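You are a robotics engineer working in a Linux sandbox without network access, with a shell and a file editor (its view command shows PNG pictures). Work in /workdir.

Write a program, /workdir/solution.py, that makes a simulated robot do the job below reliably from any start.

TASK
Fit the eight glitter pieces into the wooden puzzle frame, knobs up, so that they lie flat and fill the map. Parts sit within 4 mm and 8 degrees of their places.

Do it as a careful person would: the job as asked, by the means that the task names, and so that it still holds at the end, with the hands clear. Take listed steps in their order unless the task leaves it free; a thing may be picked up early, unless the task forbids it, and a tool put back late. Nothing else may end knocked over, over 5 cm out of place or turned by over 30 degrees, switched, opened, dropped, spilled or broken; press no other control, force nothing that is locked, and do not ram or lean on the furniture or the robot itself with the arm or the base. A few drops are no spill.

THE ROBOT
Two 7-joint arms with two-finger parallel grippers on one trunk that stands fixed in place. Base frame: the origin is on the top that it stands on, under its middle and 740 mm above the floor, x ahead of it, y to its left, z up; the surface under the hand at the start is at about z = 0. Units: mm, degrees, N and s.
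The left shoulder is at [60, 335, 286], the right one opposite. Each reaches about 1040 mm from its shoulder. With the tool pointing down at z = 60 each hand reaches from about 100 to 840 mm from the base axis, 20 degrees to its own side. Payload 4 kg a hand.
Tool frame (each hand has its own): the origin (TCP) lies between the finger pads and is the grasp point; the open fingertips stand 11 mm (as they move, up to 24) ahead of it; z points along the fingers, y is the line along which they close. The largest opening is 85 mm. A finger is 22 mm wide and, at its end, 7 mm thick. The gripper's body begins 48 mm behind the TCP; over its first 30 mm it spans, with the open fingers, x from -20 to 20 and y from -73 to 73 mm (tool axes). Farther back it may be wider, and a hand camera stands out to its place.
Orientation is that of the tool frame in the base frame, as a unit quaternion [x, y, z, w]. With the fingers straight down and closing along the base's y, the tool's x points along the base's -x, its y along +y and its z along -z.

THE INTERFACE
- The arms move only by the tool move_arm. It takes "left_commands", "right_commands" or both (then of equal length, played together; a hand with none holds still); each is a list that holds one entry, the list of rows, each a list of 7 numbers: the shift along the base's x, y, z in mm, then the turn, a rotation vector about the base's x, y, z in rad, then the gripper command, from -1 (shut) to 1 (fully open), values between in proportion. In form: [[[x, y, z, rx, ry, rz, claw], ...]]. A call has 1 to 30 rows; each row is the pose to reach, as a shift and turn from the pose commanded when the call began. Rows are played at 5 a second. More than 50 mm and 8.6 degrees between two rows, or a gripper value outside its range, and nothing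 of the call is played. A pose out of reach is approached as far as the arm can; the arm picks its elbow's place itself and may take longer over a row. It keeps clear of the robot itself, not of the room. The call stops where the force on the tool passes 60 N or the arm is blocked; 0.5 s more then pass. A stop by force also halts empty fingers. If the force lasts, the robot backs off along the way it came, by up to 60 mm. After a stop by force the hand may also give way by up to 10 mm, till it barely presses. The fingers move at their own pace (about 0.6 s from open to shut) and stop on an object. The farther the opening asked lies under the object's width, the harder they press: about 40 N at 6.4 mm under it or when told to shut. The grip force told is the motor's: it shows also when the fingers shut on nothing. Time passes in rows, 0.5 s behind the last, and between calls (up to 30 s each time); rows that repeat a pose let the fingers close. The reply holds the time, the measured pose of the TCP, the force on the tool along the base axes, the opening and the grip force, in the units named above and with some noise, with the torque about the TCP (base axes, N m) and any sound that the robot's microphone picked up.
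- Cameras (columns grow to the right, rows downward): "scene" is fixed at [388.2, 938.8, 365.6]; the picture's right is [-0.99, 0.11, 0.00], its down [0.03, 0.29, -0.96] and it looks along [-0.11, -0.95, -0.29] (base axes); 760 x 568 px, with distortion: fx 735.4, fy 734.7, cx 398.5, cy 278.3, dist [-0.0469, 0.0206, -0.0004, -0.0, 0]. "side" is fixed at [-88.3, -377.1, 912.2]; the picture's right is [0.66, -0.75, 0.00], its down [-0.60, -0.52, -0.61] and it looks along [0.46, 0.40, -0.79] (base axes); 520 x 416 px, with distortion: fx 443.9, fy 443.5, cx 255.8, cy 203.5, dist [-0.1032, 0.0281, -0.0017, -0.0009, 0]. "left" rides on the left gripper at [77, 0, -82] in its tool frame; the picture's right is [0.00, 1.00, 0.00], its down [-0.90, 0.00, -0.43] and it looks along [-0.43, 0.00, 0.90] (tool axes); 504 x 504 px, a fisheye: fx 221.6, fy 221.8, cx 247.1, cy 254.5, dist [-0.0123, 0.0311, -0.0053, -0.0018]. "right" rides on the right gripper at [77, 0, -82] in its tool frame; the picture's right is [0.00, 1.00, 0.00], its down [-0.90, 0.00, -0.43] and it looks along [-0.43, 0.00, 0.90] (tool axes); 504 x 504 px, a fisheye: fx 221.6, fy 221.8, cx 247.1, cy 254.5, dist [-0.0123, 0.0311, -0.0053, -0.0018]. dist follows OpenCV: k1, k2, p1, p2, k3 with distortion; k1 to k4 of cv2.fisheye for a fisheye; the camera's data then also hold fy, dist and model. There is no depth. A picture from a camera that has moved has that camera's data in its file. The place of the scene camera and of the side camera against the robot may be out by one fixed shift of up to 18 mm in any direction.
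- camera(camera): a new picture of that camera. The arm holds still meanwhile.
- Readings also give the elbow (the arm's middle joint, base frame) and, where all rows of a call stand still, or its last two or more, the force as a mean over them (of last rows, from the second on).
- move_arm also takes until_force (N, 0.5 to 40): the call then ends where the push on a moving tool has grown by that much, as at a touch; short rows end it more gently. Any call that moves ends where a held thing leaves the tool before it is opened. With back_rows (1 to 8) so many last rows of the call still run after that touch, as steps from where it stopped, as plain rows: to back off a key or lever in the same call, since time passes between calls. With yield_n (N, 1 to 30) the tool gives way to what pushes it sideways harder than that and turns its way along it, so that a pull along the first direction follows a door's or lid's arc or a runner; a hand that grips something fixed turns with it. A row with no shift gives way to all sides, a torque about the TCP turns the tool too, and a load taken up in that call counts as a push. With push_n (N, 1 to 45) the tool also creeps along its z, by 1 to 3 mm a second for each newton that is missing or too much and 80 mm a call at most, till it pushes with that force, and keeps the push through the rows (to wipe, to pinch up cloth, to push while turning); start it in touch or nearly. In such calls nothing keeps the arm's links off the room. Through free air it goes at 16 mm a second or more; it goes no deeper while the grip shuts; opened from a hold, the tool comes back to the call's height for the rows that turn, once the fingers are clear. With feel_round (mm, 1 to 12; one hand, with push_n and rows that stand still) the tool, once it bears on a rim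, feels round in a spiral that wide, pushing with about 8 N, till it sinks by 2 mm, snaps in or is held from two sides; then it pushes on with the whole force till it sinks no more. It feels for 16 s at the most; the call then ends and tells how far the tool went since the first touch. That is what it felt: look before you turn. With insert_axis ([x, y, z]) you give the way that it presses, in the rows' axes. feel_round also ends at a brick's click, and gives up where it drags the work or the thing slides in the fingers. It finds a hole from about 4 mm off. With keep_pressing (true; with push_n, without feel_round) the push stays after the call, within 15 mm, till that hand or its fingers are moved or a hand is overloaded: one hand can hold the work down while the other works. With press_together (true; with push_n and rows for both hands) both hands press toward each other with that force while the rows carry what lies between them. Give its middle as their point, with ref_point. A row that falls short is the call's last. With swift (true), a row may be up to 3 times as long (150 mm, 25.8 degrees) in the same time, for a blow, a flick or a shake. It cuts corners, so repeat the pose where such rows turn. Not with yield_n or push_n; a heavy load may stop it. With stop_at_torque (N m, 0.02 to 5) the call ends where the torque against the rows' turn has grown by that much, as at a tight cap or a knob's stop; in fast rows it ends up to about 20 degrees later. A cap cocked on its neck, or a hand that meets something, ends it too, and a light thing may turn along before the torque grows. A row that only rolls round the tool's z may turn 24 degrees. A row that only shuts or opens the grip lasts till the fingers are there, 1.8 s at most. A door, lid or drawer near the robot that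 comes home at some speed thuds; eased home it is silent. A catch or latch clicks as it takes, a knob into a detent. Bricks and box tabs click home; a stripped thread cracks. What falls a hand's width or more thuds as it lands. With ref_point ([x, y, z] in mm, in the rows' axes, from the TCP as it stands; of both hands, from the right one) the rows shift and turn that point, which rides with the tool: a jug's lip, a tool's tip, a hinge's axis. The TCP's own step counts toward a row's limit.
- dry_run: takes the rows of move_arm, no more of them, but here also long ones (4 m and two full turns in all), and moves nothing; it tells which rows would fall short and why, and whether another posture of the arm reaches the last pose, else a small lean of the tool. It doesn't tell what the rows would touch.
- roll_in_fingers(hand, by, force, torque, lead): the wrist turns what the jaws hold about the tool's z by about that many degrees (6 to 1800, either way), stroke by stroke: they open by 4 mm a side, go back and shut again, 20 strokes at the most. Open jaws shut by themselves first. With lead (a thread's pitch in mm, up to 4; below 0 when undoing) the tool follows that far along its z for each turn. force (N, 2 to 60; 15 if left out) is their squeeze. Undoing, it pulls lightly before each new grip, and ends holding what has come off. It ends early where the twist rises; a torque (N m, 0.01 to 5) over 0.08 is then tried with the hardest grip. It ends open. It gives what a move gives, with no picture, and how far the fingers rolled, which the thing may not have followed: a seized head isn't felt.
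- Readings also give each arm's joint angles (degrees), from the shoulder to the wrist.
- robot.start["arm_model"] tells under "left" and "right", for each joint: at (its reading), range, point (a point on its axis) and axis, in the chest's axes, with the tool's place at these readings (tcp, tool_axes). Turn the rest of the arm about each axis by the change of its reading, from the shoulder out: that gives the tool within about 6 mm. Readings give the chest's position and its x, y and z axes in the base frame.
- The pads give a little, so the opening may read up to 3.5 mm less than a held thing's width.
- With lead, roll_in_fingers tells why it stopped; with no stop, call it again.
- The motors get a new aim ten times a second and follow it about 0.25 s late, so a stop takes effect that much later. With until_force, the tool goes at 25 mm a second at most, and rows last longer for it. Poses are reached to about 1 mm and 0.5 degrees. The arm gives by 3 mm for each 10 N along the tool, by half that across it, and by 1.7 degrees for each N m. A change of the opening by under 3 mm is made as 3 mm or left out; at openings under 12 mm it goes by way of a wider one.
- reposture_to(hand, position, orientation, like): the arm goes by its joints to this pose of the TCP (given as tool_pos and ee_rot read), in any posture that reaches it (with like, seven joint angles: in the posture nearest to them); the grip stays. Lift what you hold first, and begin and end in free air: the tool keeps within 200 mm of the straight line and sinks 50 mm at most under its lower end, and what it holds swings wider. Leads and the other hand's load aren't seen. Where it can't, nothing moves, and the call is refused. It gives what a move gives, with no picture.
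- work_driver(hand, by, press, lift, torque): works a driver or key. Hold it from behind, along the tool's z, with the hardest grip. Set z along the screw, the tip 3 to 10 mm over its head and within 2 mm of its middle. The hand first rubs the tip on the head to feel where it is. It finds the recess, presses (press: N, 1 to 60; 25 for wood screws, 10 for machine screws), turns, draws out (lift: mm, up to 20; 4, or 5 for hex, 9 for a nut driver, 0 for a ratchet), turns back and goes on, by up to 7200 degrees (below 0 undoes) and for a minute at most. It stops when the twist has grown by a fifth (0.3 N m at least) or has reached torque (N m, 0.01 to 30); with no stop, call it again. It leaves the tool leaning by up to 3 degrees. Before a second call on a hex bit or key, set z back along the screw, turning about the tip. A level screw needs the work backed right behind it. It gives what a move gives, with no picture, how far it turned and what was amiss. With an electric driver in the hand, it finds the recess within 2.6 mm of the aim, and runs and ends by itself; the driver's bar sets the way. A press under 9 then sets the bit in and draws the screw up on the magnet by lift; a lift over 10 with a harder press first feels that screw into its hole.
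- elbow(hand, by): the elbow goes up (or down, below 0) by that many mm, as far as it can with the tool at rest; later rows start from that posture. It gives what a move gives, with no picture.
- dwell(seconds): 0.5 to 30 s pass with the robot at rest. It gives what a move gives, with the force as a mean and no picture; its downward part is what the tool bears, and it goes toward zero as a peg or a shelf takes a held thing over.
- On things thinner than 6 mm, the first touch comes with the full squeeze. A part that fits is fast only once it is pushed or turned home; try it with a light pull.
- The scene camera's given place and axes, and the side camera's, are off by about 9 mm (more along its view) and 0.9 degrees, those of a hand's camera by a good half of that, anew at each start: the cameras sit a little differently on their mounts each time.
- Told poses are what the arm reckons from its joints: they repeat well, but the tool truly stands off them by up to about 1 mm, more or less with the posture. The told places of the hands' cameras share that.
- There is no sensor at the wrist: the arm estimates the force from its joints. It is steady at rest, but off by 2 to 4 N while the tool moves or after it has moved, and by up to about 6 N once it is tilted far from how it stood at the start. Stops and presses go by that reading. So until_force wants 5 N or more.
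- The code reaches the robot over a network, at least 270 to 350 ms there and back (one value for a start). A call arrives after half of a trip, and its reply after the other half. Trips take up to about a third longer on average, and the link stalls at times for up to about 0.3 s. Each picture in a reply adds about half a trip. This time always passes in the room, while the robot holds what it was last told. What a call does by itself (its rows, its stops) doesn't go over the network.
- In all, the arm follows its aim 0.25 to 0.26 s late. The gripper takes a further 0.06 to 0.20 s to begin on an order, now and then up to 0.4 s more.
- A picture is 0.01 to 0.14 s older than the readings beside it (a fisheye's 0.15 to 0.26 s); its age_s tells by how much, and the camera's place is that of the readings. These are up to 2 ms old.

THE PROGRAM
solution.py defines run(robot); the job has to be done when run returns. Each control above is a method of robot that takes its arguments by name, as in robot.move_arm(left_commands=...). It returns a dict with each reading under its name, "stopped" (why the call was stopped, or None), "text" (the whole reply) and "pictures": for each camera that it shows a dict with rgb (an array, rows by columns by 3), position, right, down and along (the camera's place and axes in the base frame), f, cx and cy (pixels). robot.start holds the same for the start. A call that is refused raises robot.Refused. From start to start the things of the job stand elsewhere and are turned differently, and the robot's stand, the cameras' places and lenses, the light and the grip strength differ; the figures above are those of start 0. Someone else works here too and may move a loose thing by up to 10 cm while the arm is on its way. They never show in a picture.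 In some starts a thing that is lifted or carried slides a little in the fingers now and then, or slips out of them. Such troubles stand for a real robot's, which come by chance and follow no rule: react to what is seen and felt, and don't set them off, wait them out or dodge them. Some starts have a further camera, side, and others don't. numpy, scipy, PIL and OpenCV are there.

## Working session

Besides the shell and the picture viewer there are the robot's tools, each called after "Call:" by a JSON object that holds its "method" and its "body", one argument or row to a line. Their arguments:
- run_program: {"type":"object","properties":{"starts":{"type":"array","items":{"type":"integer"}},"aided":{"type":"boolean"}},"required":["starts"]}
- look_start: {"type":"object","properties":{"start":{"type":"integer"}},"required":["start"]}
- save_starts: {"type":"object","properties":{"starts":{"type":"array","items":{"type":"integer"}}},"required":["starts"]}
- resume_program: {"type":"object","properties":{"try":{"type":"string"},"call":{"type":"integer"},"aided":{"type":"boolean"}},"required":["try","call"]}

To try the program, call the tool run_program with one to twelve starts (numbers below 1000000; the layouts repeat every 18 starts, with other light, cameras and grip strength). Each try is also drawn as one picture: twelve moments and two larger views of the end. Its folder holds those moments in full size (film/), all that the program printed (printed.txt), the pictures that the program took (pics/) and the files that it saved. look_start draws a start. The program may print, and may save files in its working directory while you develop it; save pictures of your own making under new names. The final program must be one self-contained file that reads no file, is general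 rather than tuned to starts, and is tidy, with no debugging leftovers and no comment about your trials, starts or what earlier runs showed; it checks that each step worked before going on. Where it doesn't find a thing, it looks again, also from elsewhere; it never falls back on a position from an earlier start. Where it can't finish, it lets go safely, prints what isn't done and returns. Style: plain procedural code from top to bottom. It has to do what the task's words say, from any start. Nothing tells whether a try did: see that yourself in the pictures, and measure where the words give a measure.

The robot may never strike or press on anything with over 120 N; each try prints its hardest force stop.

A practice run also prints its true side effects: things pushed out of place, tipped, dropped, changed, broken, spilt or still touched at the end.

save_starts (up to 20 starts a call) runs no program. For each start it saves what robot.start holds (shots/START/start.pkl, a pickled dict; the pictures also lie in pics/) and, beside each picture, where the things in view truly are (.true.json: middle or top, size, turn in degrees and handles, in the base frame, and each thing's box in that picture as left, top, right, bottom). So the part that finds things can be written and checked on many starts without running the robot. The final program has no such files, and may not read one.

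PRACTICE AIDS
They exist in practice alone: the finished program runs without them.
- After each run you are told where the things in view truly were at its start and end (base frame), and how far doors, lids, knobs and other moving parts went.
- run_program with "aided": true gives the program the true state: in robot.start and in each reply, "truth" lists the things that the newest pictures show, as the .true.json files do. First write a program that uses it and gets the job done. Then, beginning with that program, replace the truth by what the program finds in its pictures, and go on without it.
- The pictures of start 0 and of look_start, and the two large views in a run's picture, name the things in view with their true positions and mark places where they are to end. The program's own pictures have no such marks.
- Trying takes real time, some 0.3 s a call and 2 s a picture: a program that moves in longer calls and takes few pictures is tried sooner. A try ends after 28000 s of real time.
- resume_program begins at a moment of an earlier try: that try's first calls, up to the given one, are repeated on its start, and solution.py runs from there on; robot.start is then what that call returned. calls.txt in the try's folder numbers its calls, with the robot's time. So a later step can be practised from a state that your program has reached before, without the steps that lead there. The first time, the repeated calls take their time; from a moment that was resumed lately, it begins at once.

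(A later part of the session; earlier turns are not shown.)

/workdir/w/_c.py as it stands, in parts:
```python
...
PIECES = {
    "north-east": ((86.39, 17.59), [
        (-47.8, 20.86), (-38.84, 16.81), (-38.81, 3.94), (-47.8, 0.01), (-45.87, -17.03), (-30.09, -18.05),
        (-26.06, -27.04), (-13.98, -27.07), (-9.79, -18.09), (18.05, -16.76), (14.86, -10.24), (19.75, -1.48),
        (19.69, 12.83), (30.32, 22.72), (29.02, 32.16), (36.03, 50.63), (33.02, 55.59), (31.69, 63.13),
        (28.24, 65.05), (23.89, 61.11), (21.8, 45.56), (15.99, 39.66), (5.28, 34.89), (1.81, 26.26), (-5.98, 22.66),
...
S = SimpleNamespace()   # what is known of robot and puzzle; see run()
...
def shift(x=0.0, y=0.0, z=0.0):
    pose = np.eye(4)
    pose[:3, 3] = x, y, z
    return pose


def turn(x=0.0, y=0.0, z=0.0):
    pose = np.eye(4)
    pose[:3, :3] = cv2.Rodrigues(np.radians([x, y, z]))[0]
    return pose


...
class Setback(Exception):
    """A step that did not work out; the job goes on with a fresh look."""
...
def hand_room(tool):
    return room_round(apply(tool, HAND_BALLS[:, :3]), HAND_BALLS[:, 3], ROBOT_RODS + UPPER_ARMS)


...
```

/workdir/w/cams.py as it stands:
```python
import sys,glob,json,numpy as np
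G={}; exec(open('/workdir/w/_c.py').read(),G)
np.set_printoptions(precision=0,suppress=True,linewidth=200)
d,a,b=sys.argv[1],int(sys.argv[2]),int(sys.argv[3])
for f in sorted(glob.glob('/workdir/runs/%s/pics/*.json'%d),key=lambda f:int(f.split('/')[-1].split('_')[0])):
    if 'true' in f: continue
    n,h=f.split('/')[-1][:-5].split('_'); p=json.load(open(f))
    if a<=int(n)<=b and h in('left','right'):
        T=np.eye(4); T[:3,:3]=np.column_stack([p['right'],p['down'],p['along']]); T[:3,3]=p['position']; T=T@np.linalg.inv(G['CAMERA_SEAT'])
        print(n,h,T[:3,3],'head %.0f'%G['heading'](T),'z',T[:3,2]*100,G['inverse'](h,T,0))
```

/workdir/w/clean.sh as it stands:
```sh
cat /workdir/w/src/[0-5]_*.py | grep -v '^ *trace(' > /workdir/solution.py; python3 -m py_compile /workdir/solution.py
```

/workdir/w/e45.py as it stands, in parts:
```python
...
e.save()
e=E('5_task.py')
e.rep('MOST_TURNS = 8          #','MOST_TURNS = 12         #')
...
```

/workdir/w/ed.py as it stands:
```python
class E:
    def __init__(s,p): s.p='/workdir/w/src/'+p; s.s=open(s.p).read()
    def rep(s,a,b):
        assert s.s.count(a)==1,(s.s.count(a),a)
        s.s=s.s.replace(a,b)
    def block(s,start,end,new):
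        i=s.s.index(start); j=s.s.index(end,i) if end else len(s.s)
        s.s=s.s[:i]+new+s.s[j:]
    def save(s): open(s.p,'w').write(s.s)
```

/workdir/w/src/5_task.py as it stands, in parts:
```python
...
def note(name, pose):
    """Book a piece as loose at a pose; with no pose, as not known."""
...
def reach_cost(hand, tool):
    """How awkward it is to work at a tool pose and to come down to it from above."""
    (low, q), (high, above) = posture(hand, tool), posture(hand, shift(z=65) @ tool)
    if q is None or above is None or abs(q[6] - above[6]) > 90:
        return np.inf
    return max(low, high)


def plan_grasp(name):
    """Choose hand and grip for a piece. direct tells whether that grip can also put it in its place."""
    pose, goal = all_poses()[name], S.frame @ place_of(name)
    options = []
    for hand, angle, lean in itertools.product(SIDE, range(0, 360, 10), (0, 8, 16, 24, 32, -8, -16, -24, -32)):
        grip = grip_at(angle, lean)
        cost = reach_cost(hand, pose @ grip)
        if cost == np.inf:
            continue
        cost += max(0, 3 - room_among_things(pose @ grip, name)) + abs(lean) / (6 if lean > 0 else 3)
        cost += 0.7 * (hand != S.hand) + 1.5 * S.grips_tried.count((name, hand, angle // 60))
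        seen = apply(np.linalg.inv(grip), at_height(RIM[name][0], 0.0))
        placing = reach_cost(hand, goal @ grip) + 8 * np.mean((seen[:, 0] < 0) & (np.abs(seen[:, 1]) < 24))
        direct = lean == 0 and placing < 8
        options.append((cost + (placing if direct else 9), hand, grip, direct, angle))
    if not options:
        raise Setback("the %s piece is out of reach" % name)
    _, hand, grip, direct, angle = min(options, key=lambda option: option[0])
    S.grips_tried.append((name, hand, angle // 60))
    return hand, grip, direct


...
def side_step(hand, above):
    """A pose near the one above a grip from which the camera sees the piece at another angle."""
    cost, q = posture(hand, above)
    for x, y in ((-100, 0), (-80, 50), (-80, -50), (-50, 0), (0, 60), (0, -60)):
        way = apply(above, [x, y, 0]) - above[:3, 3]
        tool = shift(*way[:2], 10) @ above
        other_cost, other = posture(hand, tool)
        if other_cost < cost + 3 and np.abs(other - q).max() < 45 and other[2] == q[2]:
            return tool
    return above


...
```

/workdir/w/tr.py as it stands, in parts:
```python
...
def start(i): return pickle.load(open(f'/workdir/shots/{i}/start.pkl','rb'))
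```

```bash
cd /workdir/w; cat > e47.py <<'EOF'
from ed import E
e=E('5_task.py')
e.rep('''        if other_cost < cost + 3 and np.abs(other - q).max() < 45 and other[2] == q[2]:
            return tool
''','''        room = min(hand_room(shift(*part * way[:2]) @ above) for part in (0.25, 0.5, 0.75))
        if other_cost < cost + 3 and np.abs(other - q).max() < 45 and other[2] == q[2] and room > 10:
            return tool
''')
e.rep('''        cost = reach_cost(hand, pose @ grip)
        if cost == np.inf:''','''        cost = reach_cost(hand, pose @ grip) * (1 + S.turns[name]) / 2
        if cost == np.inf:''')
e.rep('''    """Choose hand and grip for a piece. direct tells whether that grip can also put it in its place."""
''','''    """Choose hand and grip for a piece, and tell whether that grip can also put it in its place.

    The more often the piece has been tried, the more an easy and a different grip counts.
    """
''')
e.save()
EOF
python3 e47.py; cat src/[0-5]_*.py | grep -v '^ *trace(' > _c.py; python3 cams.py 015_start76 190 420 | grep left | cut -c1-110
cat > t48.py <<'EOF'
import time,sys; from tr import *; from export import NAMES
from multiprocessing import Pool
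G={}; exec(open('/workdir/w/_c.py').read(),G); globals().update(G)
tilt=lambda p:np.degrees(np.arccos(min(1,abs(p[2,2]))))
def setup():
    S.reading=start(1); S.right_limit,S.front_limit,S.shelf_end=-455.,680.,400.; S.loose,S.seated,S.held,S.last_seen,S.grips_tried,S.hand={}, {}, None,{},[],'left'; S.turns=dict.fromkeys(PIECES,1)
    S.frame=shift(347,-58,29)@turn(z=-90)
def row(x):
    o=''
    for y in range(0,560,25):
        setup(); note('north-east',shift(x,y,8.5)@turn(z=31+y))
        if np.hypot(x-60,y-330)<70 or np.hypot(x,y)<75: o+='  #  '; continue
        try: h,g,d=plan_grasp('north-east'); o+=' %s%s%-2.0f'%(h[0],'D' if d else 's',tilt(g))
        except Setback: o+=' XXXX'
    return '%4d'%x+o
if __name__=='__main__':
    print('    '+''.join('%5d'%y for y in range(0,560,25)))
    with Pool(4) as p: print('\n'.join(p.map(row,range(25,260,25))))
EOF
python3 t48.py
```

```text
196 left [261.  78. 105.] head -90 z [  -1.   -0. -100.] [ 51.  21.   0. 126.  -1.  33.  39.]
200 left [244. -29. 105.] head -105 z [   0.    0. -100.] [ 63.  29.   0. 111.   0.  40.  42.]
203 left [548. 365. 117.] head -125 z [   0.    2. -100.] [ -3.  36.   0.  94.   2.  50. 127.]
208 left [462. 329.  69.] head -124 z [  -0.   -1. -100.] [ -0.  33.   0. 113.  -1.  34. 126.]
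216 left [461. 329.  98.] head -125 z [   0.   -0. -100.] [  0.  29.   0. 112.  -0.  38. 125.]
220 left [202. -20. 108.] head 0 z [  -0.   -0. -100.] [ 68.  26.   0. 116.  -0.  38. -68.]
224 left [202. -20.  77.] head 0 z [  -0.   -0. -100.] [ 68.  30.   0. 118.  -0.  33. -68.]
237 left [216.  33. 105.] head -0 z [   0.    0. -100.] [ 62.  22.   0. 124.   0.  34. -62.]
240 left [187. -61. 105.] head -15 z [   0.    0. -100.] [ 72.  29.   0. 110.   0.  41. -57.]
342 left [ 233. -360.  114.] head -145 z [-34. -31. -89.] [ 65.  59.   0.  51. -29.  64.  91.]
348 left [ 244. -375.  116.] head -155 z [-36. -24. -90.] [ 65.  67.   0.  34. -26.  77.  95.]
352 left [ 158. -414.   69.] head -155 z [-36. -23. -90.] [ 73.  71.   0.  33. -26.  71.  88.]
361 left [ 162. -413.  101.] head -155 z [-36. -23. -90.] [ 72.  69.   0.  30. -25.  75.  88.]
        0   25   50   75  100  125  150  175  200  225  250  275  300  325  350  375  400  425  450  475  500  525  550
  25  #    #    #   rs8  rD0  rD0  rD0  rD0  rD0  rs8  rs32  #    #    #    #    #   XXXX ls32 ls32 ls24 ls16 ls16 ls8 
  50  #    #    #   rs8  rD0  rD0  rD0  rD0  rD0  rs8  rs24  #    #    #    #    #   XXXX ls32 ls32 ls24 ls16 ls16 ls8 
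  75 XXXX rs32 rs32 rs8  rD0  rD0  rD0  rD0  rD0  rs8  rs24  #    #    #    #    #   XXXX ls32 ls32 ls24 ls16 ls16 ls8 
 100 ls32 ls32 rs24 rD0  rD0  rD0  rD0  rD0  rD0  rs8  rs32  #    #    #    #    #   XXXX ls32 ls32 ls24 ls16 ls16 ls8 
 125 ls16 ls8  lD0  rD0  rD0  rD0  rD0  rD0  rD0  rD0  rs8  rs24 rs24  #    #   rs24 ls32 ls32 ls24 ls24 ls16 ls16 ls8 
 150 lD0  lD0  rD0  rD0  rD0  rD0  rD0  rD0  rD0  rD0  rs8  rs8  rs32 rs32 rs32 rs32 ls32 ls32 ls24 ls16 ls16 ls8  ls8 
 175 lD0  lD0  rD0  rD0  rD0  rD0  rD0  rD0  rD0  rD0  rD0  rD0  rs8  rs8  rs8  rs24 rs24 rs16 rs24 ls16 ls16 ls8  ls8 
 200 lD0  lD0  rD0  rD0  rD0  rD0  rD0  rD0  rD0  rD0  rD0  rD0  rD0  rD0  rD0  rs8  rs8  rs16 ls16 ls16 ls8  ls8  lD0 
 225 lD0  lD0  lD0  rD0  rD0  rD0  rD0  rD0  rD0  rD0  rD0  rD0  rD0  rD0  rD0  rs8  rs16 rs16 ls16 ls8  ls8  ls8  lD0 
 250 lD0  lD0  lD0  rD0  rD0  rD0  rD0  rD0  rD0  rD0  rD0  rD0  rD0  rD0  rD0  rs8  rs16 ls16 ls8  ls8  ls8  lD0  lD0 
```

```bash
cd /workdir/w; cat > e49.py <<'EOF'
from ed import E
e=E('5_task.py')
e.rep('''    if not options:
        raise Setback("the %s piece is out of reach" % name)''','''    if not options:
        note(name, None)
        raise Setback("the %s piece is out of reach" % name)''')
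e.save()
EOF
python3 e49.py; sh clean.sh; python3 unused.py; awk 'length>120{print FILENAME": "FNR": "length}' ../solution.py; cp ../solution.py clean_v6.py; cp ../solution.py _c.py; diff clean_v5.py clean_v6.py | grep '^>'
```

```text
unused top ['run']
[] []
>                        (0, 0, -255, 48), (0, 0, -310, 55), (0, 50, -45, 26), (0, -50, -45, 26)], float)
> MOST_TURNS = 12         # how often one piece is tried
>                 if match > 1.25 - 0.03 * S.turns[name]:
>     """Choose hand and grip for a piece, and tell whether that grip can also put it in its place.
> 
>     The more often the piece has been tried, the more an easy and a different grip counts.
>     """
>         cost = reach_cost(hand, pose @ grip) * (1 + S.turns[name]) / 2
>         cost += 0.7 * (hand != S.hand) + 1.5 * S.grips_tried.count((name, hand, angle // 60))
>         note(name, None)
>         room = min(hand_room(shift(*part * way[:2]) @ above) for part in (0.25, 0.5, 0.75))
>         if other_cost < cost + 3 and np.abs(other - q).max() < 45 and other[2] == q[2] and room > 10:
```

Call:
{"method": "run_program", "body": {
  "starts": [55,76,89,90,91,92,93,94,107,108,110,112]
}}

```text
start 55: the program ran to its end; ended at 726 s after 352 calls; force stops 0; side effects: none; picture: runs/018_start55/film.png
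truly, at the start (base frame, mm): puzzle frame middle [347.0, -58.0, 19.0], turned -90.0 degrees; puzzle piece middle [259.0, -463.0, 21.0], turned 138.0 degrees; puzzle piece middle [509.0, 126.0, 21.0], turned 9.0 degrees; puzzle piece middle [322.0, 331.0, 21.0], turned 46.0 degrees; puzzle piece middle [464.0, -287.0, 21.0], turned 2.0 degrees; puzzle piece middle [223.0, -337.0, 21.0], turned -102.0 degrees; puzzle piece middle [499.0, 365.0, 19.0], turned -7.0 degrees; puzzle piece middle [200.0, 242.0, 19.0], turned 28.0 degrees; puzzle piece middle [504.0, -431.0, 21.0], turned -27.0 degrees; work board middle [390.0, -58.0, 4.0], turned -90.0 degrees
truly, at the end (base frame, mm): puzzle frame middle [347.0, -58.0, 19.0], turned -90.0 degrees; puzzle piece middle [383.0, 35.0, 35.0], turned -90.0 degrees; puzzle piece middle [330.0, 36.0, 35.0], turned -90.0 degrees; puzzle piece middle [376.0, -16.0, 35.0], turned -90.0 degrees; puzzle piece middle [317.0, -17.0, 35.0], turned -90.0 degrees; puzzle piece middle [378.0, -70.0, 35.0], turned -90.0 degrees; puzzle piece middle [311.0, -67.0, 35.0], turned -91.0 degrees; puzzle piece middle [384.0, -139.0, 35.0], turned -90.0 degrees; puzzle piece middle [310.0, -128.0, 35.0], turned -90.0 degrees
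Setback: the north-east piece is not where it was
All eight pieces lie in the frame.

start 76: the program ran to its end; ended at 816 s after 395 calls; force stops 0; side effects: none; picture: runs/018_start76/film.png
truly, at the start (base frame, mm): puzzle frame middle [246.0, -20.0, 19.0], turned -106.0 degrees; puzzle piece middle [151.0, -409.0, 18.0], turned -148.0 degrees; puzzle piece middle [484.0, 118.0, 21.0], turned 31.0 degrees; puzzle piece middle [293.0, 228.0, 21.0], turned 177.0 degrees; puzzle piece middle [463.0, -146.0, 21.0], turned 108.0 degrees; puzzle piece middle [45.0, -175.0, 13.0], turned 96.0 degrees; puzzle piece middle [457.0, 321.0, 21.0], turned 125.0 degrees; puzzle piece middle [138.0, 212.0, 18.0], turned 87.0 degrees; puzzle piece middle [457.0, -474.0, 21.0], turned 145.0 degrees; work board middle [342.0, -74.0, 4.0], turned -89.0 degrees
truly, at the end (base frame, mm): puzzle frame middle [246.0, -20.0, 19.0], turned -106.0 degrees; puzzle piece middle [306.0, 60.0, 35.0], turned -106.0 degrees; puzzle piece middle [254.0, 76.0, 35.0], turned -106.0 degrees; puzzle piece middle [285.0, 14.0, 35.0], turned -105.0 degrees; puzzle piece middle [229.0, 28.0, 35.0], turned -106.0 degrees; puzzle piece middle [273.0, -39.0, 35.0], turned -106.0 degrees; puzzle piece middle [210.0, -19.0, 35.0], turned -106.0 degrees; puzzle piece middle [259.0, -107.0, 35.0], turned -106.0 degrees; puzzle piece middle [191.0, -77.0, 35.0], turned -106.0 degrees
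Setback: the north-east piece is not where it was
Setback: the right arm stopped: stopped (right hand): the held thing left the tool; the commanded pose is now the measured one
Setback: the right arm stopped: stopped in row 4 (right hand): the held thing left the tool; the commanded pose is now the measured one
All eight pieces lie in the frame.

start 89: the program ran to its end; ended at 807 s after 368 calls; force stops 0; side effects: none; picture: runs/018_start89/film.png
truly, at the start (base frame, mm): puzzle frame middle [289.0, 1.0, 17.0], turned 14.0 degrees; puzzle piece middle [222.0, -413.0, 13.0], turned -82.0 degrees; puzzle piece middle [512.0, 166.0, 21.0], turned 97.0 degrees; puzzle piece middle [253.0, 337.0, 21.0], turned -158.0 degrees; puzzle piece middle [486.0, -217.0, 21.0], turned -32.0 degrees; puzzle piece middle [184.0, -217.0, 13.0], turned 167.0 degrees; puzzle piece middle [452.0, 359.0, 21.0], turned 115.0 degrees; puzzle piece middle [302.0, 221.0, 21.0], turned -140.0 degrees; puzzle piece middle [544.0, -344.0, 21.0], turned 60.0 degrees; work board middle [392.0, 3.0, 4.0], turned -86.0 degrees
truly, at the end (base frame, mm): puzzle frame middle [289.0, 1.0, 17.0], turned 14.0 degrees; puzzle piece middle [191.0, 13.0, 33.0], turned 14.0 degrees; puzzle piece middle [202.0, -39.0, 33.0], turned 14.0 degrees; puzzle piece middle [241.0, 18.0, 33.0], turned 15.0 degrees; puzzle piece middle [257.0, -37.0, 33.0], turned 14.0 degrees; puzzle piece middle [293.0, 34.0, 34.0], turned 14.0 degrees; puzzle piece middle [307.0, -32.0, 34.0], turned 14.0 degrees; puzzle piece middle [358.0, 56.0, 35.0], turned 14.0 degrees; puzzle piece middle [366.0, -18.0, 35.0], turned 14.0 degrees
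Setback: the fingers did not shut on the knob of the south-west piece
Setback: the south-west piece is not where it was
All eight pieces lie in the frame.

start 90: the program ran to its end; ended at 725 s after 345 calls; force stops 0; side effects: none; picture: runs/018_start90/film.png
truly, at the start (base frame, mm): puzzle frame middle [250.0, 19.0, 17.0], turned 10.0 degrees; puzzle piece middle [232.0, -313.0, 21.0], turned -85.0 degrees; puzzle piece middle [496.0, 51.0, 21.0], turned 18.0 degrees; puzzle piece middle [296.0, 387.0, 21.0], turned -8.0 degrees; puzzle piece middle [511.0, -74.0, 21.0], turned -151.0 degrees; puzzle piece middle [308.0, -190.0, 21.0], turned -117.0 degrees; puzzle piece middle [467.0, 405.0, 21.0], turned -94.0 degrees; puzzle piece middle [352.0, 246.0, 21.0], turned -61.0 degrees; puzzle piece middle [507.0, -297.0, 21.0], turned -177.0 degrees; work board middle [386.0, 37.0, 4.0], turned -93.0 degrees
truly, at the end (base frame, mm): puzzle frame middle [250.0, 19.0, 17.0], turned 10.0 degrees; puzzle piece middle [153.0, 38.0, 32.0], turned 10.0 degrees; puzzle piece middle [160.0, -14.0, 32.0], turned 10.0 degrees; puzzle piece middle [203.0, 40.0, 33.0], turned 10.0 degrees; puzzle piece middle [214.0, -18.0, 33.0], turned 10.0 degrees; puzzle piece middle [256.0, 52.0, 34.0], turned 11.0 degrees; puzzle piece middle [265.0, -14.0, 34.0], turned 10.0 degrees; puzzle piece middle [323.0, 69.0, 35.0], turned 10.0 degrees; puzzle piece middle [325.0, -5.0, 35.0], turned 10.0 degrees
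Setback: the southern plains piece is not where it was
All eight pieces lie in the frame.

start 91: the program ran to its end; ended at 808 s after 375 calls; force stops 0; side effects: none; picture: runs/018_start91/film.png
truly, at the start (base frame, mm): puzzle frame middle [347.0, -58.0, 19.0], turned -90.0 degrees; puzzle piece middle [259.0, -463.0, 21.0], turned 138.0 degrees; puzzle piece middle [509.0, 126.0, 21.0], turned 9.0 degrees; puzzle piece middle [322.0, 331.0, 21.0], turned 46.0 degrees; puzzle piece middle [464.0, -287.0, 21.0], turned 2.0 degrees; puzzle piece middle [223.0, -337.0, 21.0], turned -102.0 degrees; puzzle piece middle [499.0, 365.0, 19.0], turned -7.0 degrees; puzzle piece middle [200.0, 242.0, 19.0], turned 28.0 degrees; puzzle piece middle [504.0, -431.0, 21.0], turned -27.0 degrees; work board middle [390.0, -58.0, 4.0], turned -90.0 degrees
truly, at the end (base frame, mm): puzzle frame middle [347.0, -58.0, 19.0], turned -90.0 degrees; puzzle piece middle [383.0, 34.0, 35.0], turned -90.0 degrees; puzzle piece middle [330.0, 37.0, 35.0], turned -91.0 degrees; puzzle piece middle [376.0, -15.0, 35.0], turned -90.0 degrees; puzzle piece middle [317.0, -17.0, 35.0], turned -91.0 degrees; puzzle piece middle [378.0, -69.0, 35.0], turned -90.0 degrees; puzzle piece middle [311.0, -67.0, 35.0], turned -90.0 degrees; puzzle piece middle [384.0, -138.0, 35.0], turned -90.0 degrees; puzzle piece middle [310.0, -128.0, 35.0], turned -90.0 degrees
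Setback: the north-east piece is not where it was
All eight pieces lie in the frame.

start 92: the program ran to its end; ended at 915 s after 423 calls; force stops 0; side effects: none; picture: runs/018_start92/film.png
truly, at the start (base frame, mm): puzzle frame middle [214.0, -131.0, 18.0], turned 84.0 degrees; puzzle piece middle [254.0, -524.0, 21.0], turned -170.0 degrees; puzzle piece middle [443.0, 110.0, 21.0], turned 166.0 degrees; puzzle piece middle [260.0, 161.0, 21.0], turned -50.0 degrees; puzzle piece middle [412.0, -21.0, 21.0], turned -169.0 degrees; puzzle piece middle [211.0, -421.0, 21.0], turned 109.0 degrees; puzzle piece middle [336.0, 289.0, 21.0], turned 26.0 degrees; puzzle piece middle [115.0, 100.0, 18.0], turned 27.0 degrees; puzzle piece middle [349.0, -513.0, 21.0], turned -153.0 degrees; work board middle [326.0, -120.0, 4.0], turned -87.0 degrees
truly, at the end (base frame, mm): puzzle frame middle [214.0, -131.0, 18.0], turned 84.0 degrees; puzzle piece middle [168.0, -219.0, 33.0], turned 84.0 degrees; puzzle piece middle [220.0, -227.0, 34.0], turned 84.0 degrees; puzzle piece middle [180.0, -170.0, 33.0], turned 84.0 degrees; puzzle piece middle [239.0, -175.0, 34.0], turned 84.0 degrees; puzzle piece middle [183.0, -116.0, 34.0], turned 84.0 degrees; puzzle piece middle [250.0, -126.0, 35.0], turned 84.0 degrees; puzzle piece middle [185.0, -47.0, 34.0], turned 85.0 degrees; puzzle piece middle [258.0, -65.0, 35.0], turned 84.0 degrees
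Setback: the lakes piece is not where it was
Setback: the left arm stopped: stopped (left hand): the held thing left the tool; the commanded pose is now the measured one
Setback: the right arm stopped: stopped in row 5 (right hand): the held thing left the tool; the commanded pose is now the measured one
All eight pieces lie in the frame.

start 93: the program ran to its end; ended at 888 s after 434 calls; force stops 0; side effects: none; picture: runs/018_start93/film.png
truly, at the start (base frame, mm): puzzle frame middle [275.0, -168.0, 17.0], turned 81.0 degrees; puzzle piece middle [311.0, -427.0, 21.0], turned -44.0 degrees; puzzle piece middle [540.0, 45.0, 21.0], turned -153.0 degrees; puzzle piece middle [246.0, 298.0, 21.0], turned 66.0 degrees; puzzle piece middle [526.0, -310.0, 21.0], turned 82.0 degrees; puzzle piece middle [210.0, -419.0, 20.0], turned 68.0 degrees; puzzle piece middle [448.0, 281.0, 21.0], turned -143.0 degrees; puzzle piece middle [212.0, 117.0, 19.0], turned 22.0 degrees; puzzle piece middle [491.0, -507.0, 21.0], turned 163.0 degrees; work board middle [396.0, -104.0, 4.0], turned -91.0 degrees
truly, at the end (base frame, mm): puzzle frame middle [275.0, -168.0, 17.0], turned 81.0 degrees; puzzle piece middle [225.0, -254.0, 33.0], turned 81.0 degrees; puzzle piece middle [277.0, -265.0, 34.0], turned 81.0 degrees; puzzle piece middle [240.0, -207.0, 33.0], turned 81.0 degrees; puzzle piece middle [297.0, -215.0, 34.0], turned 81.0 degrees; puzzle piece middle [246.0, -152.0, 33.0], turned 80.0 degrees; puzzle piece middle [311.0, -166.0, 35.0], turned 81.0 degrees; puzzle piece middle [251.0, -83.0, 33.0], turned 81.0 degrees; puzzle piece middle [323.0, -105.0, 35.0], turned 81.0 degrees
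Setback: the right arm stopped: stopped (right hand): the held thing left the tool; the commanded pose is now the measured one
Setback: the left arm stopped: stopped in row 4 (left hand): the held thing left the tool; the commanded pose is now the measured one
All eight pieces lie in the frame.

start 94: the program ran to its end; ended at 904 s after 449 calls; force stops 0; side effects: none; picture: runs/018_start94/film.png
truly, at the start (base frame, mm): puzzle frame middle [246.0, -19.0, 19.0], turned -106.0 degrees; puzzle piece middle [151.0, -409.0, 18.0], turned -148.0 degrees; puzzle piece middle [484.0, 118.0, 21.0], turned 32.0 degrees; puzzle piece middle [292.0, 228.0, 21.0], turned 177.0 degrees; puzzle piece middle [463.0, -146.0, 21.0], turned 108.0 degrees; puzzle piece middle [46.0, -175.0, 13.0], turned 96.0 degrees; puzzle piece middle [457.0, 321.0, 21.0], turned 125.0 degrees; puzzle piece middle [138.0, 212.0, 18.0], turned 87.0 degrees; puzzle piece middle [458.0, -474.0, 21.0], turned 145.0 degrees; work board middle [342.0, -74.0, 4.0], turned -89.0 degrees
truly, at the end (base frame, mm): puzzle frame middle [246.0, -20.0, 19.0], turned -106.0 degrees; puzzle piece middle [306.0, 60.0, 35.0], turned -106.0 degrees; puzzle piece middle [255.0, 76.0, 35.0], turned -106.0 degrees; puzzle piece middle [286.0, 14.0, 35.0], turned -106.0 degrees; puzzle piece middle [229.0, 29.0, 35.0], turned -106.0 degrees; puzzle piece middle [273.0, -40.0, 35.0], turned -105.0 degrees; puzzle piece middle [210.0, -18.0, 35.0], turned -106.0 degrees; puzzle piece middle [260.0, -108.0, 35.0], turned -106.0 degrees; puzzle piece middle [191.0, -77.0, 35.0], turned -106.0 degrees
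Setback: the gulf piece can't be made out in the fingers
All eight pieces lie in the frame.

start 107: the program ran to its end; ended at 980 s after 492 calls; force stops 0; side effects: none; picture: runs/018_start107/film.png
truly, at the start (base frame, mm): puzzle frame middle [289.0, 1.0, 17.0], turned 14.0 degrees; puzzle piece middle [222.0, -413.0, 13.0], turned -82.0 degrees; puzzle piece middle [512.0, 166.0, 21.0], turned 97.0 degrees; puzzle piece middle [253.0, 337.0, 21.0], turned -158.0 degrees; puzzle piece middle [486.0, -217.0, 21.0], turned -32.0 degrees; puzzle piece middle [184.0, -217.0, 13.0], turned 167.0 degrees; puzzle piece middle [452.0, 359.0, 21.0], turned 115.0 degrees; puzzle piece middle [302.0, 221.0, 21.0], turned -140.0 degrees; puzzle piece middle [544.0, -344.0, 21.0], turned 60.0 degrees; work board middle [392.0, 3.0, 4.0], turned -86.0 degrees
truly, at the end (base frame, mm): puzzle frame middle [290.0, 1.0, 17.0], turned 14.0 degrees; puzzle piece middle [190.0, 13.0, 33.0], turned 14.0 degrees; puzzle piece middle [201.0, -38.0, 33.0], turned 14.0 degrees; puzzle piece middle [241.0, 18.0, 33.0], turned 14.0 degrees; puzzle piece middle [256.0, -38.0, 33.0], turned 15.0 degrees; puzzle piece middle [293.0, 35.0, 34.0], turned 15.0 degrees; puzzle piece middle [307.0, -31.0, 34.0], turned 15.0 degrees; puzzle piece middle [358.0, 57.0, 35.0], turned 14.0 degrees; puzzle piece middle [366.0, -18.0, 35.0], turned 14.0 degrees
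Setback: the left arm stopped: stopped (left hand): the held thing left the tool; the commanded pose is now the measured one
All eight pieces lie in the frame.

start 108: the program ran to its end; ended at 738 s after 353 calls; force stops 0; side effects: none; picture: runs/018_start108/film.png
truly, at the start (base frame, mm): puzzle frame middle [250.0, 19.0, 17.0], turned 10.0 degrees; puzzle piece middle [232.0, -313.0, 21.0], turned -85.0 degrees; puzzle piece middle [496.0, 51.0, 21.0], turned 18.0 degrees; puzzle piece middle [296.0, 387.0, 21.0], turned -8.0 degrees; puzzle piece middle [511.0, -74.0, 21.0], turned -151.0 degrees; puzzle piece middle [308.0, -190.0, 21.0], turned -117.0 degrees; puzzle piece middle [467.0, 405.0, 21.0], turned -94.0 degrees; puzzle piece middle [352.0, 246.0, 21.0], turned -61.0 degrees; puzzle piece middle [507.0, -297.0, 21.0], turned -177.0 degrees; work board middle [386.0, 37.0, 4.0], turned -93.0 degrees
truly, at the end (base frame, mm): puzzle frame middle [250.0, 19.0, 17.0], turned 10.0 degrees; puzzle piece middle [153.0, 38.0, 32.0], turned 10.0 degrees; puzzle piece middle [159.0, -15.0, 32.0], turned 10.0 degrees; puzzle piece middle [203.0, 40.0, 33.0], turned 10.0 degrees; puzzle piece middle [215.0, -18.0, 33.0], turned 10.0 degrees; puzzle piece middle [256.0, 52.0, 34.0], turned 10.0 degrees; puzzle piece middle [265.0, -15.0, 34.0], turned 10.0 degrees; puzzle piece middle [323.0, 69.0, 35.0], turned 10.0 degrees; puzzle piece middle [325.0, -5.0, 35.0], turned 10.0 degrees
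All eight pieces lie in the frame.

start 110: the program ran to its end; ended at 784 s after 369 calls; force stops 0; side effects: none; picture: runs/018_start110/film.png
truly, at the start (base frame, mm): puzzle frame middle [214.0, -131.0, 18.0], turned 84.0 degrees; puzzle piece middle [254.0, -524.0, 21.0], turned -170.0 degrees; puzzle piece middle [443.0, 110.0, 21.0], turned 166.0 degrees; puzzle piece middle [260.0, 161.0, 21.0], turned -50.0 degrees; puzzle piece middle [412.0, -21.0, 21.0], turned -169.0 degrees; puzzle piece middle [211.0, -421.0, 21.0], turned 109.0 degrees; puzzle piece middle [336.0, 289.0, 21.0], turned 26.0 degrees; puzzle piece middle [115.0, 100.0, 18.0], turned 27.0 degrees; puzzle piece middle [349.0, -513.0, 21.0], turned -153.0 degrees; work board middle [326.0, -120.0, 4.0], turned -87.0 degrees
truly, at the end (base frame, mm): puzzle frame middle [214.0, -131.0, 18.0], turned 84.0 degrees; puzzle piece middle [168.0, -219.0, 33.0], turned 84.0 degrees; puzzle piece middle [221.0, -226.0, 34.0], turned 84.0 degrees; puzzle piece middle [180.0, -171.0, 33.0], turned 84.0 degrees; puzzle piece middle [239.0, -175.0, 34.0], turned 84.0 degrees; puzzle piece middle [183.0, -116.0, 34.0], turned 84.0 degrees; puzzle piece middle [250.0, -126.0, 35.0], turned 84.0 degrees; puzzle piece middle [185.0, -47.0, 34.0], turned 84.0 degrees; puzzle piece middle [257.0, -66.0, 35.0], turned 84.0 degrees
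All eight pieces lie in the frame.

start 112: the program ran to its end; ended at 856 s after 417 calls; force stops 0; side effects: none; picture: runs/018_start112/film.png
truly, at the start (base frame, mm): puzzle frame middle [246.0, -19.0, 19.0], turned -106.0 degrees; puzzle piece middle [151.0, -409.0, 18.0], turned -148.0 degrees; puzzle piece middle [484.0, 118.0, 21.0], turned 32.0 degrees; puzzle piece middle [292.0, 228.0, 21.0], turned 177.0 degrees; puzzle piece middle [463.0, -146.0, 21.0], turned 108.0 degrees; puzzle piece middle [46.0, -175.0, 13.0], turned 96.0 degrees; puzzle piece middle [457.0, 321.0, 21.0], turned 125.0 degrees; puzzle piece middle [138.0, 212.0, 18.0], turned 87.0 degrees; puzzle piece middle [458.0, -474.0, 21.0], turned 145.0 degrees; work board middle [342.0, -74.0, 4.0], turned -89.0 degrees
truly, at the end (base frame, mm): puzzle frame middle [246.0, -20.0, 19.0], turned -106.0 degrees; puzzle piece middle [306.0, 59.0, 35.0], turned -106.0 degrees; puzzle piece middle [255.0, 76.0, 35.0], turned -106.0 degrees; puzzle piece middle [285.0, 14.0, 35.0], turned -106.0 degrees; puzzle piece middle [229.0, 28.0, 35.0], turned -106.0 degrees; puzzle piece middle [273.0, -40.0, 35.0], turned -106.0 degrees; puzzle piece middle [210.0, -18.0, 35.0], turned -106.0 degrees; puzzle piece middle [259.0, -108.0, 35.0], turned -106.0 degrees; puzzle piece middle [191.0, -77.0, 35.0], turned -106.0 degrees
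Setback: the right arm stopped: stopped in row 5 (right hand): the held thing left the tool; the commanded pose is now the measured one
Setback: the right arm stopped: stopped (right hand): the held thing left the tool; the commanded pose is now the measured one
All eight pieces lie in the frame.
```

```bash
cd /workdir; python3 w/cams.py 018_start89 330 480 | cut -c1-60 | tr '\n' '|'; echo; echo; python3 w/cams.py 018_start94 190 310 | cut -c1-60 | tr '\n' '|'; echo; echo; python3 w/cams.py 018_start107 0 600 | awk '{gsub(/[][]/," "); printf "%s%s z%s, ", $1, substr($2,1,1), $5}'
```

```text
335 right [ 432. -319.   98.] head -90 z [   0.   -1. -100.]|338 right [187.  16.  97.] head -46 z [   1.    0. -100.] [ |342 right [188.  16.  65.] head -46 z [   2.   -0. -100.] [ |353 right [205.  20. 105.] head -45 z [   0.    0. -100.] [ |356 right [321.  54. 105.] head -60 z [  -0.   -0. -100.] [ |359 right [577.  91. 122.] head 138 z [  -0.    1. -100.] [3|364 right [506. 164.  69.] head 137 z [  -1.    1. -100.] [4|376 right [561.  87. 118.] head 157 z [  -1.    1. -100.] [ |380 right [486. 167. 116.] head -76 z [   0.    0. -100.] [ |384 right [507.  69.  65.] head -75 z [   5.    2. -100.] [ |392 right [511.  69.  98.] head -76 z [  -2.    2. -100.] [ |395 right [200. -31.  97.] head -155 z [   1.    1. -100.] [|400 right [199. -31.  66.] head -155 z [   1.   -0. -100.] [|410 right [281.   0. 105.] head -165 z [   0.   -0. -100.] [|413 right [389.  16. 105.] head 180 z [   0.    0. -100.] [ |

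193 left [460. 329.  98.] head -125 z [   2.    1. -100.] [ |196 left [200. -20.  99.] head 5 z [  -0.    1. -100.] [ 68.|201 left [201. -21.  68.] head 5 z [   0.    1. -100.] [ 68.|210 left [201. -20.  68.] head 4 z [   0.   -0. -100.] [ 68.|224 left [272.  77. 105.] head -105 z [   0.    0. -100.] [ |227 left [253. -33. 106.] head -120 z [   0.    0. -100.] [ |231 left [430.  79. 118.] head -90 z [  -0.   -0. -100.] [ 3|235 left [431. -17.  66.] head -88 z [  -1.   -4. -100.] [42|243 left [430. -20.  99.] head -87 z [   1.    2. -100.] [44|247 left [201. -20. 100.] head 15 z [  -0.    1. -100.] [ 68|251 left [201. -21.  68.] head 15 z [  -0.    1. -100.] [ 68|260 left [202. -20.  68.] head 15 z [   0.    1. -100.] [ 68|270 left [202. -20.  68.] head 16 z [  -0.    1. -100.] [ 68|285 left [217.  22. 105.] head 15 z [  -0.   -0. -100.] [ 63|288 left [185. -72. 105.] head -0 z [   0.   -0. -100.] [ 73|292 left [259.  61. 136.] head -126 z [   0.   -0. -100.] [ |296 left [202. -18.  86.] head -126 z [   1.   -4. -100.] [ |304 left [201. -21.  98.] head -126 z [   1.   -1. -100.] [ |307 left [201. -21.  99.] head -126 z [   2.    1. -100.] [ |

000l z295., 000r z306., 005l z300., 009l z140., 013l z150., 017l z110., 021l z150., 025l z140., 031r z299., 035r z139., 039r z150., 043r z110., 047r z150., 051r z140., 055r z121., 060r z68., 069r z98., 073r z98., 077r z67., 089r z105., 093r z105., 097r z117., 101r z69., 110r z99., 114r z99., 118r z68., 129r z105., 133r z105., 141l z107., 145l z61., 154l z99., 158l z98., 162l z68., 173l z105., 176l z105., 179l z170., 183l z134., 187l z83., 196l z98., 199l z100., 203l z69., 214l z105., 217l z105., 220l z170., 224l z133., 228l z83., 236l z98., 240l z100., 244l z69., 255l z106., 258l z105., 261l z118., 266l z71., 274l z99., 283l z170.,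 286l z118., 290l z71., 299l z98., 302l z100., 306l z69., 317l z105., 320l z104., 324r z118., 329r z68., 337r z98., 340r z100., 345r z67., 355r z105., 358r z105., 362r z117., 366r z68., 374r z99., 377r z98., 381r z75., 391r z75., 401r z105., 404r z105., 409l z117., 413l z65., 421l z100., 432l z118., 436l z70., 445l z98., 448l z98., 452l z67., 462l z105., 465l z105., 469l z117., 473l z67., 481l z98., 484l z99., 488l z68., 499l z105., 502l z105., 505l z170., 508l z138., 512l z84., 520l z98., 524l z100., 528l z69., 538l z105., 541l z105., 
```

```bash
cd /workdir; python3 - <<'EOF'
import cv2,glob,numpy as np
ims=[]
fs={int(f.split('/')[-1].split('_')[0]):f for f in glob.glob('/workdir/runs/018_start94/pics/*.png')}
later=[n for n in sorted(fs) if n>307][:3]
for n in [193,201,210,251,270,285,296,307]+later[:2]:
    i=cv2.resize(cv2.imread(fs[n])[70:330,120:380],(400,400),interpolation=cv2.INTER_CUBIC); cv2.putText(i,str(n),(5,25),0,0.8,(0,0,255),2); ims.append(i)
cv2.imwrite('/tmp/a.png',np.vstack([np.hstack(ims[:4]),np.hstack(ims[4:8])]))
print(later)
EOF
python3 w/cams.py 018_start94 308 350 | cut -c1-60
```

```text
[311, 322, 325]
311 left [201. -20.  68.] head -126 z [   0.   -1. -100.] [ 
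322 left [272.  77. 105.] head -105 z [  -0.   -0. -100.] [ 
325 left [253. -33. 105.] head -120 z [   0.    0. -100.] [ 
330 right [195. 258. 117.] head -14 z [   1.    2. -100.] [ 
334 right [293. 237.  68.] head -14 z [   1.   -2. -100.] [ 
342 right [292. 235.  98.] head -13 z [   3.   -0. -100.] [ 
345 right [277.  17. 100.] head 66 z [   2.    1. -100.] [ 5
350 right [278.  18.  68.] head 66 z [   2.    1. -100.] [ 5
```

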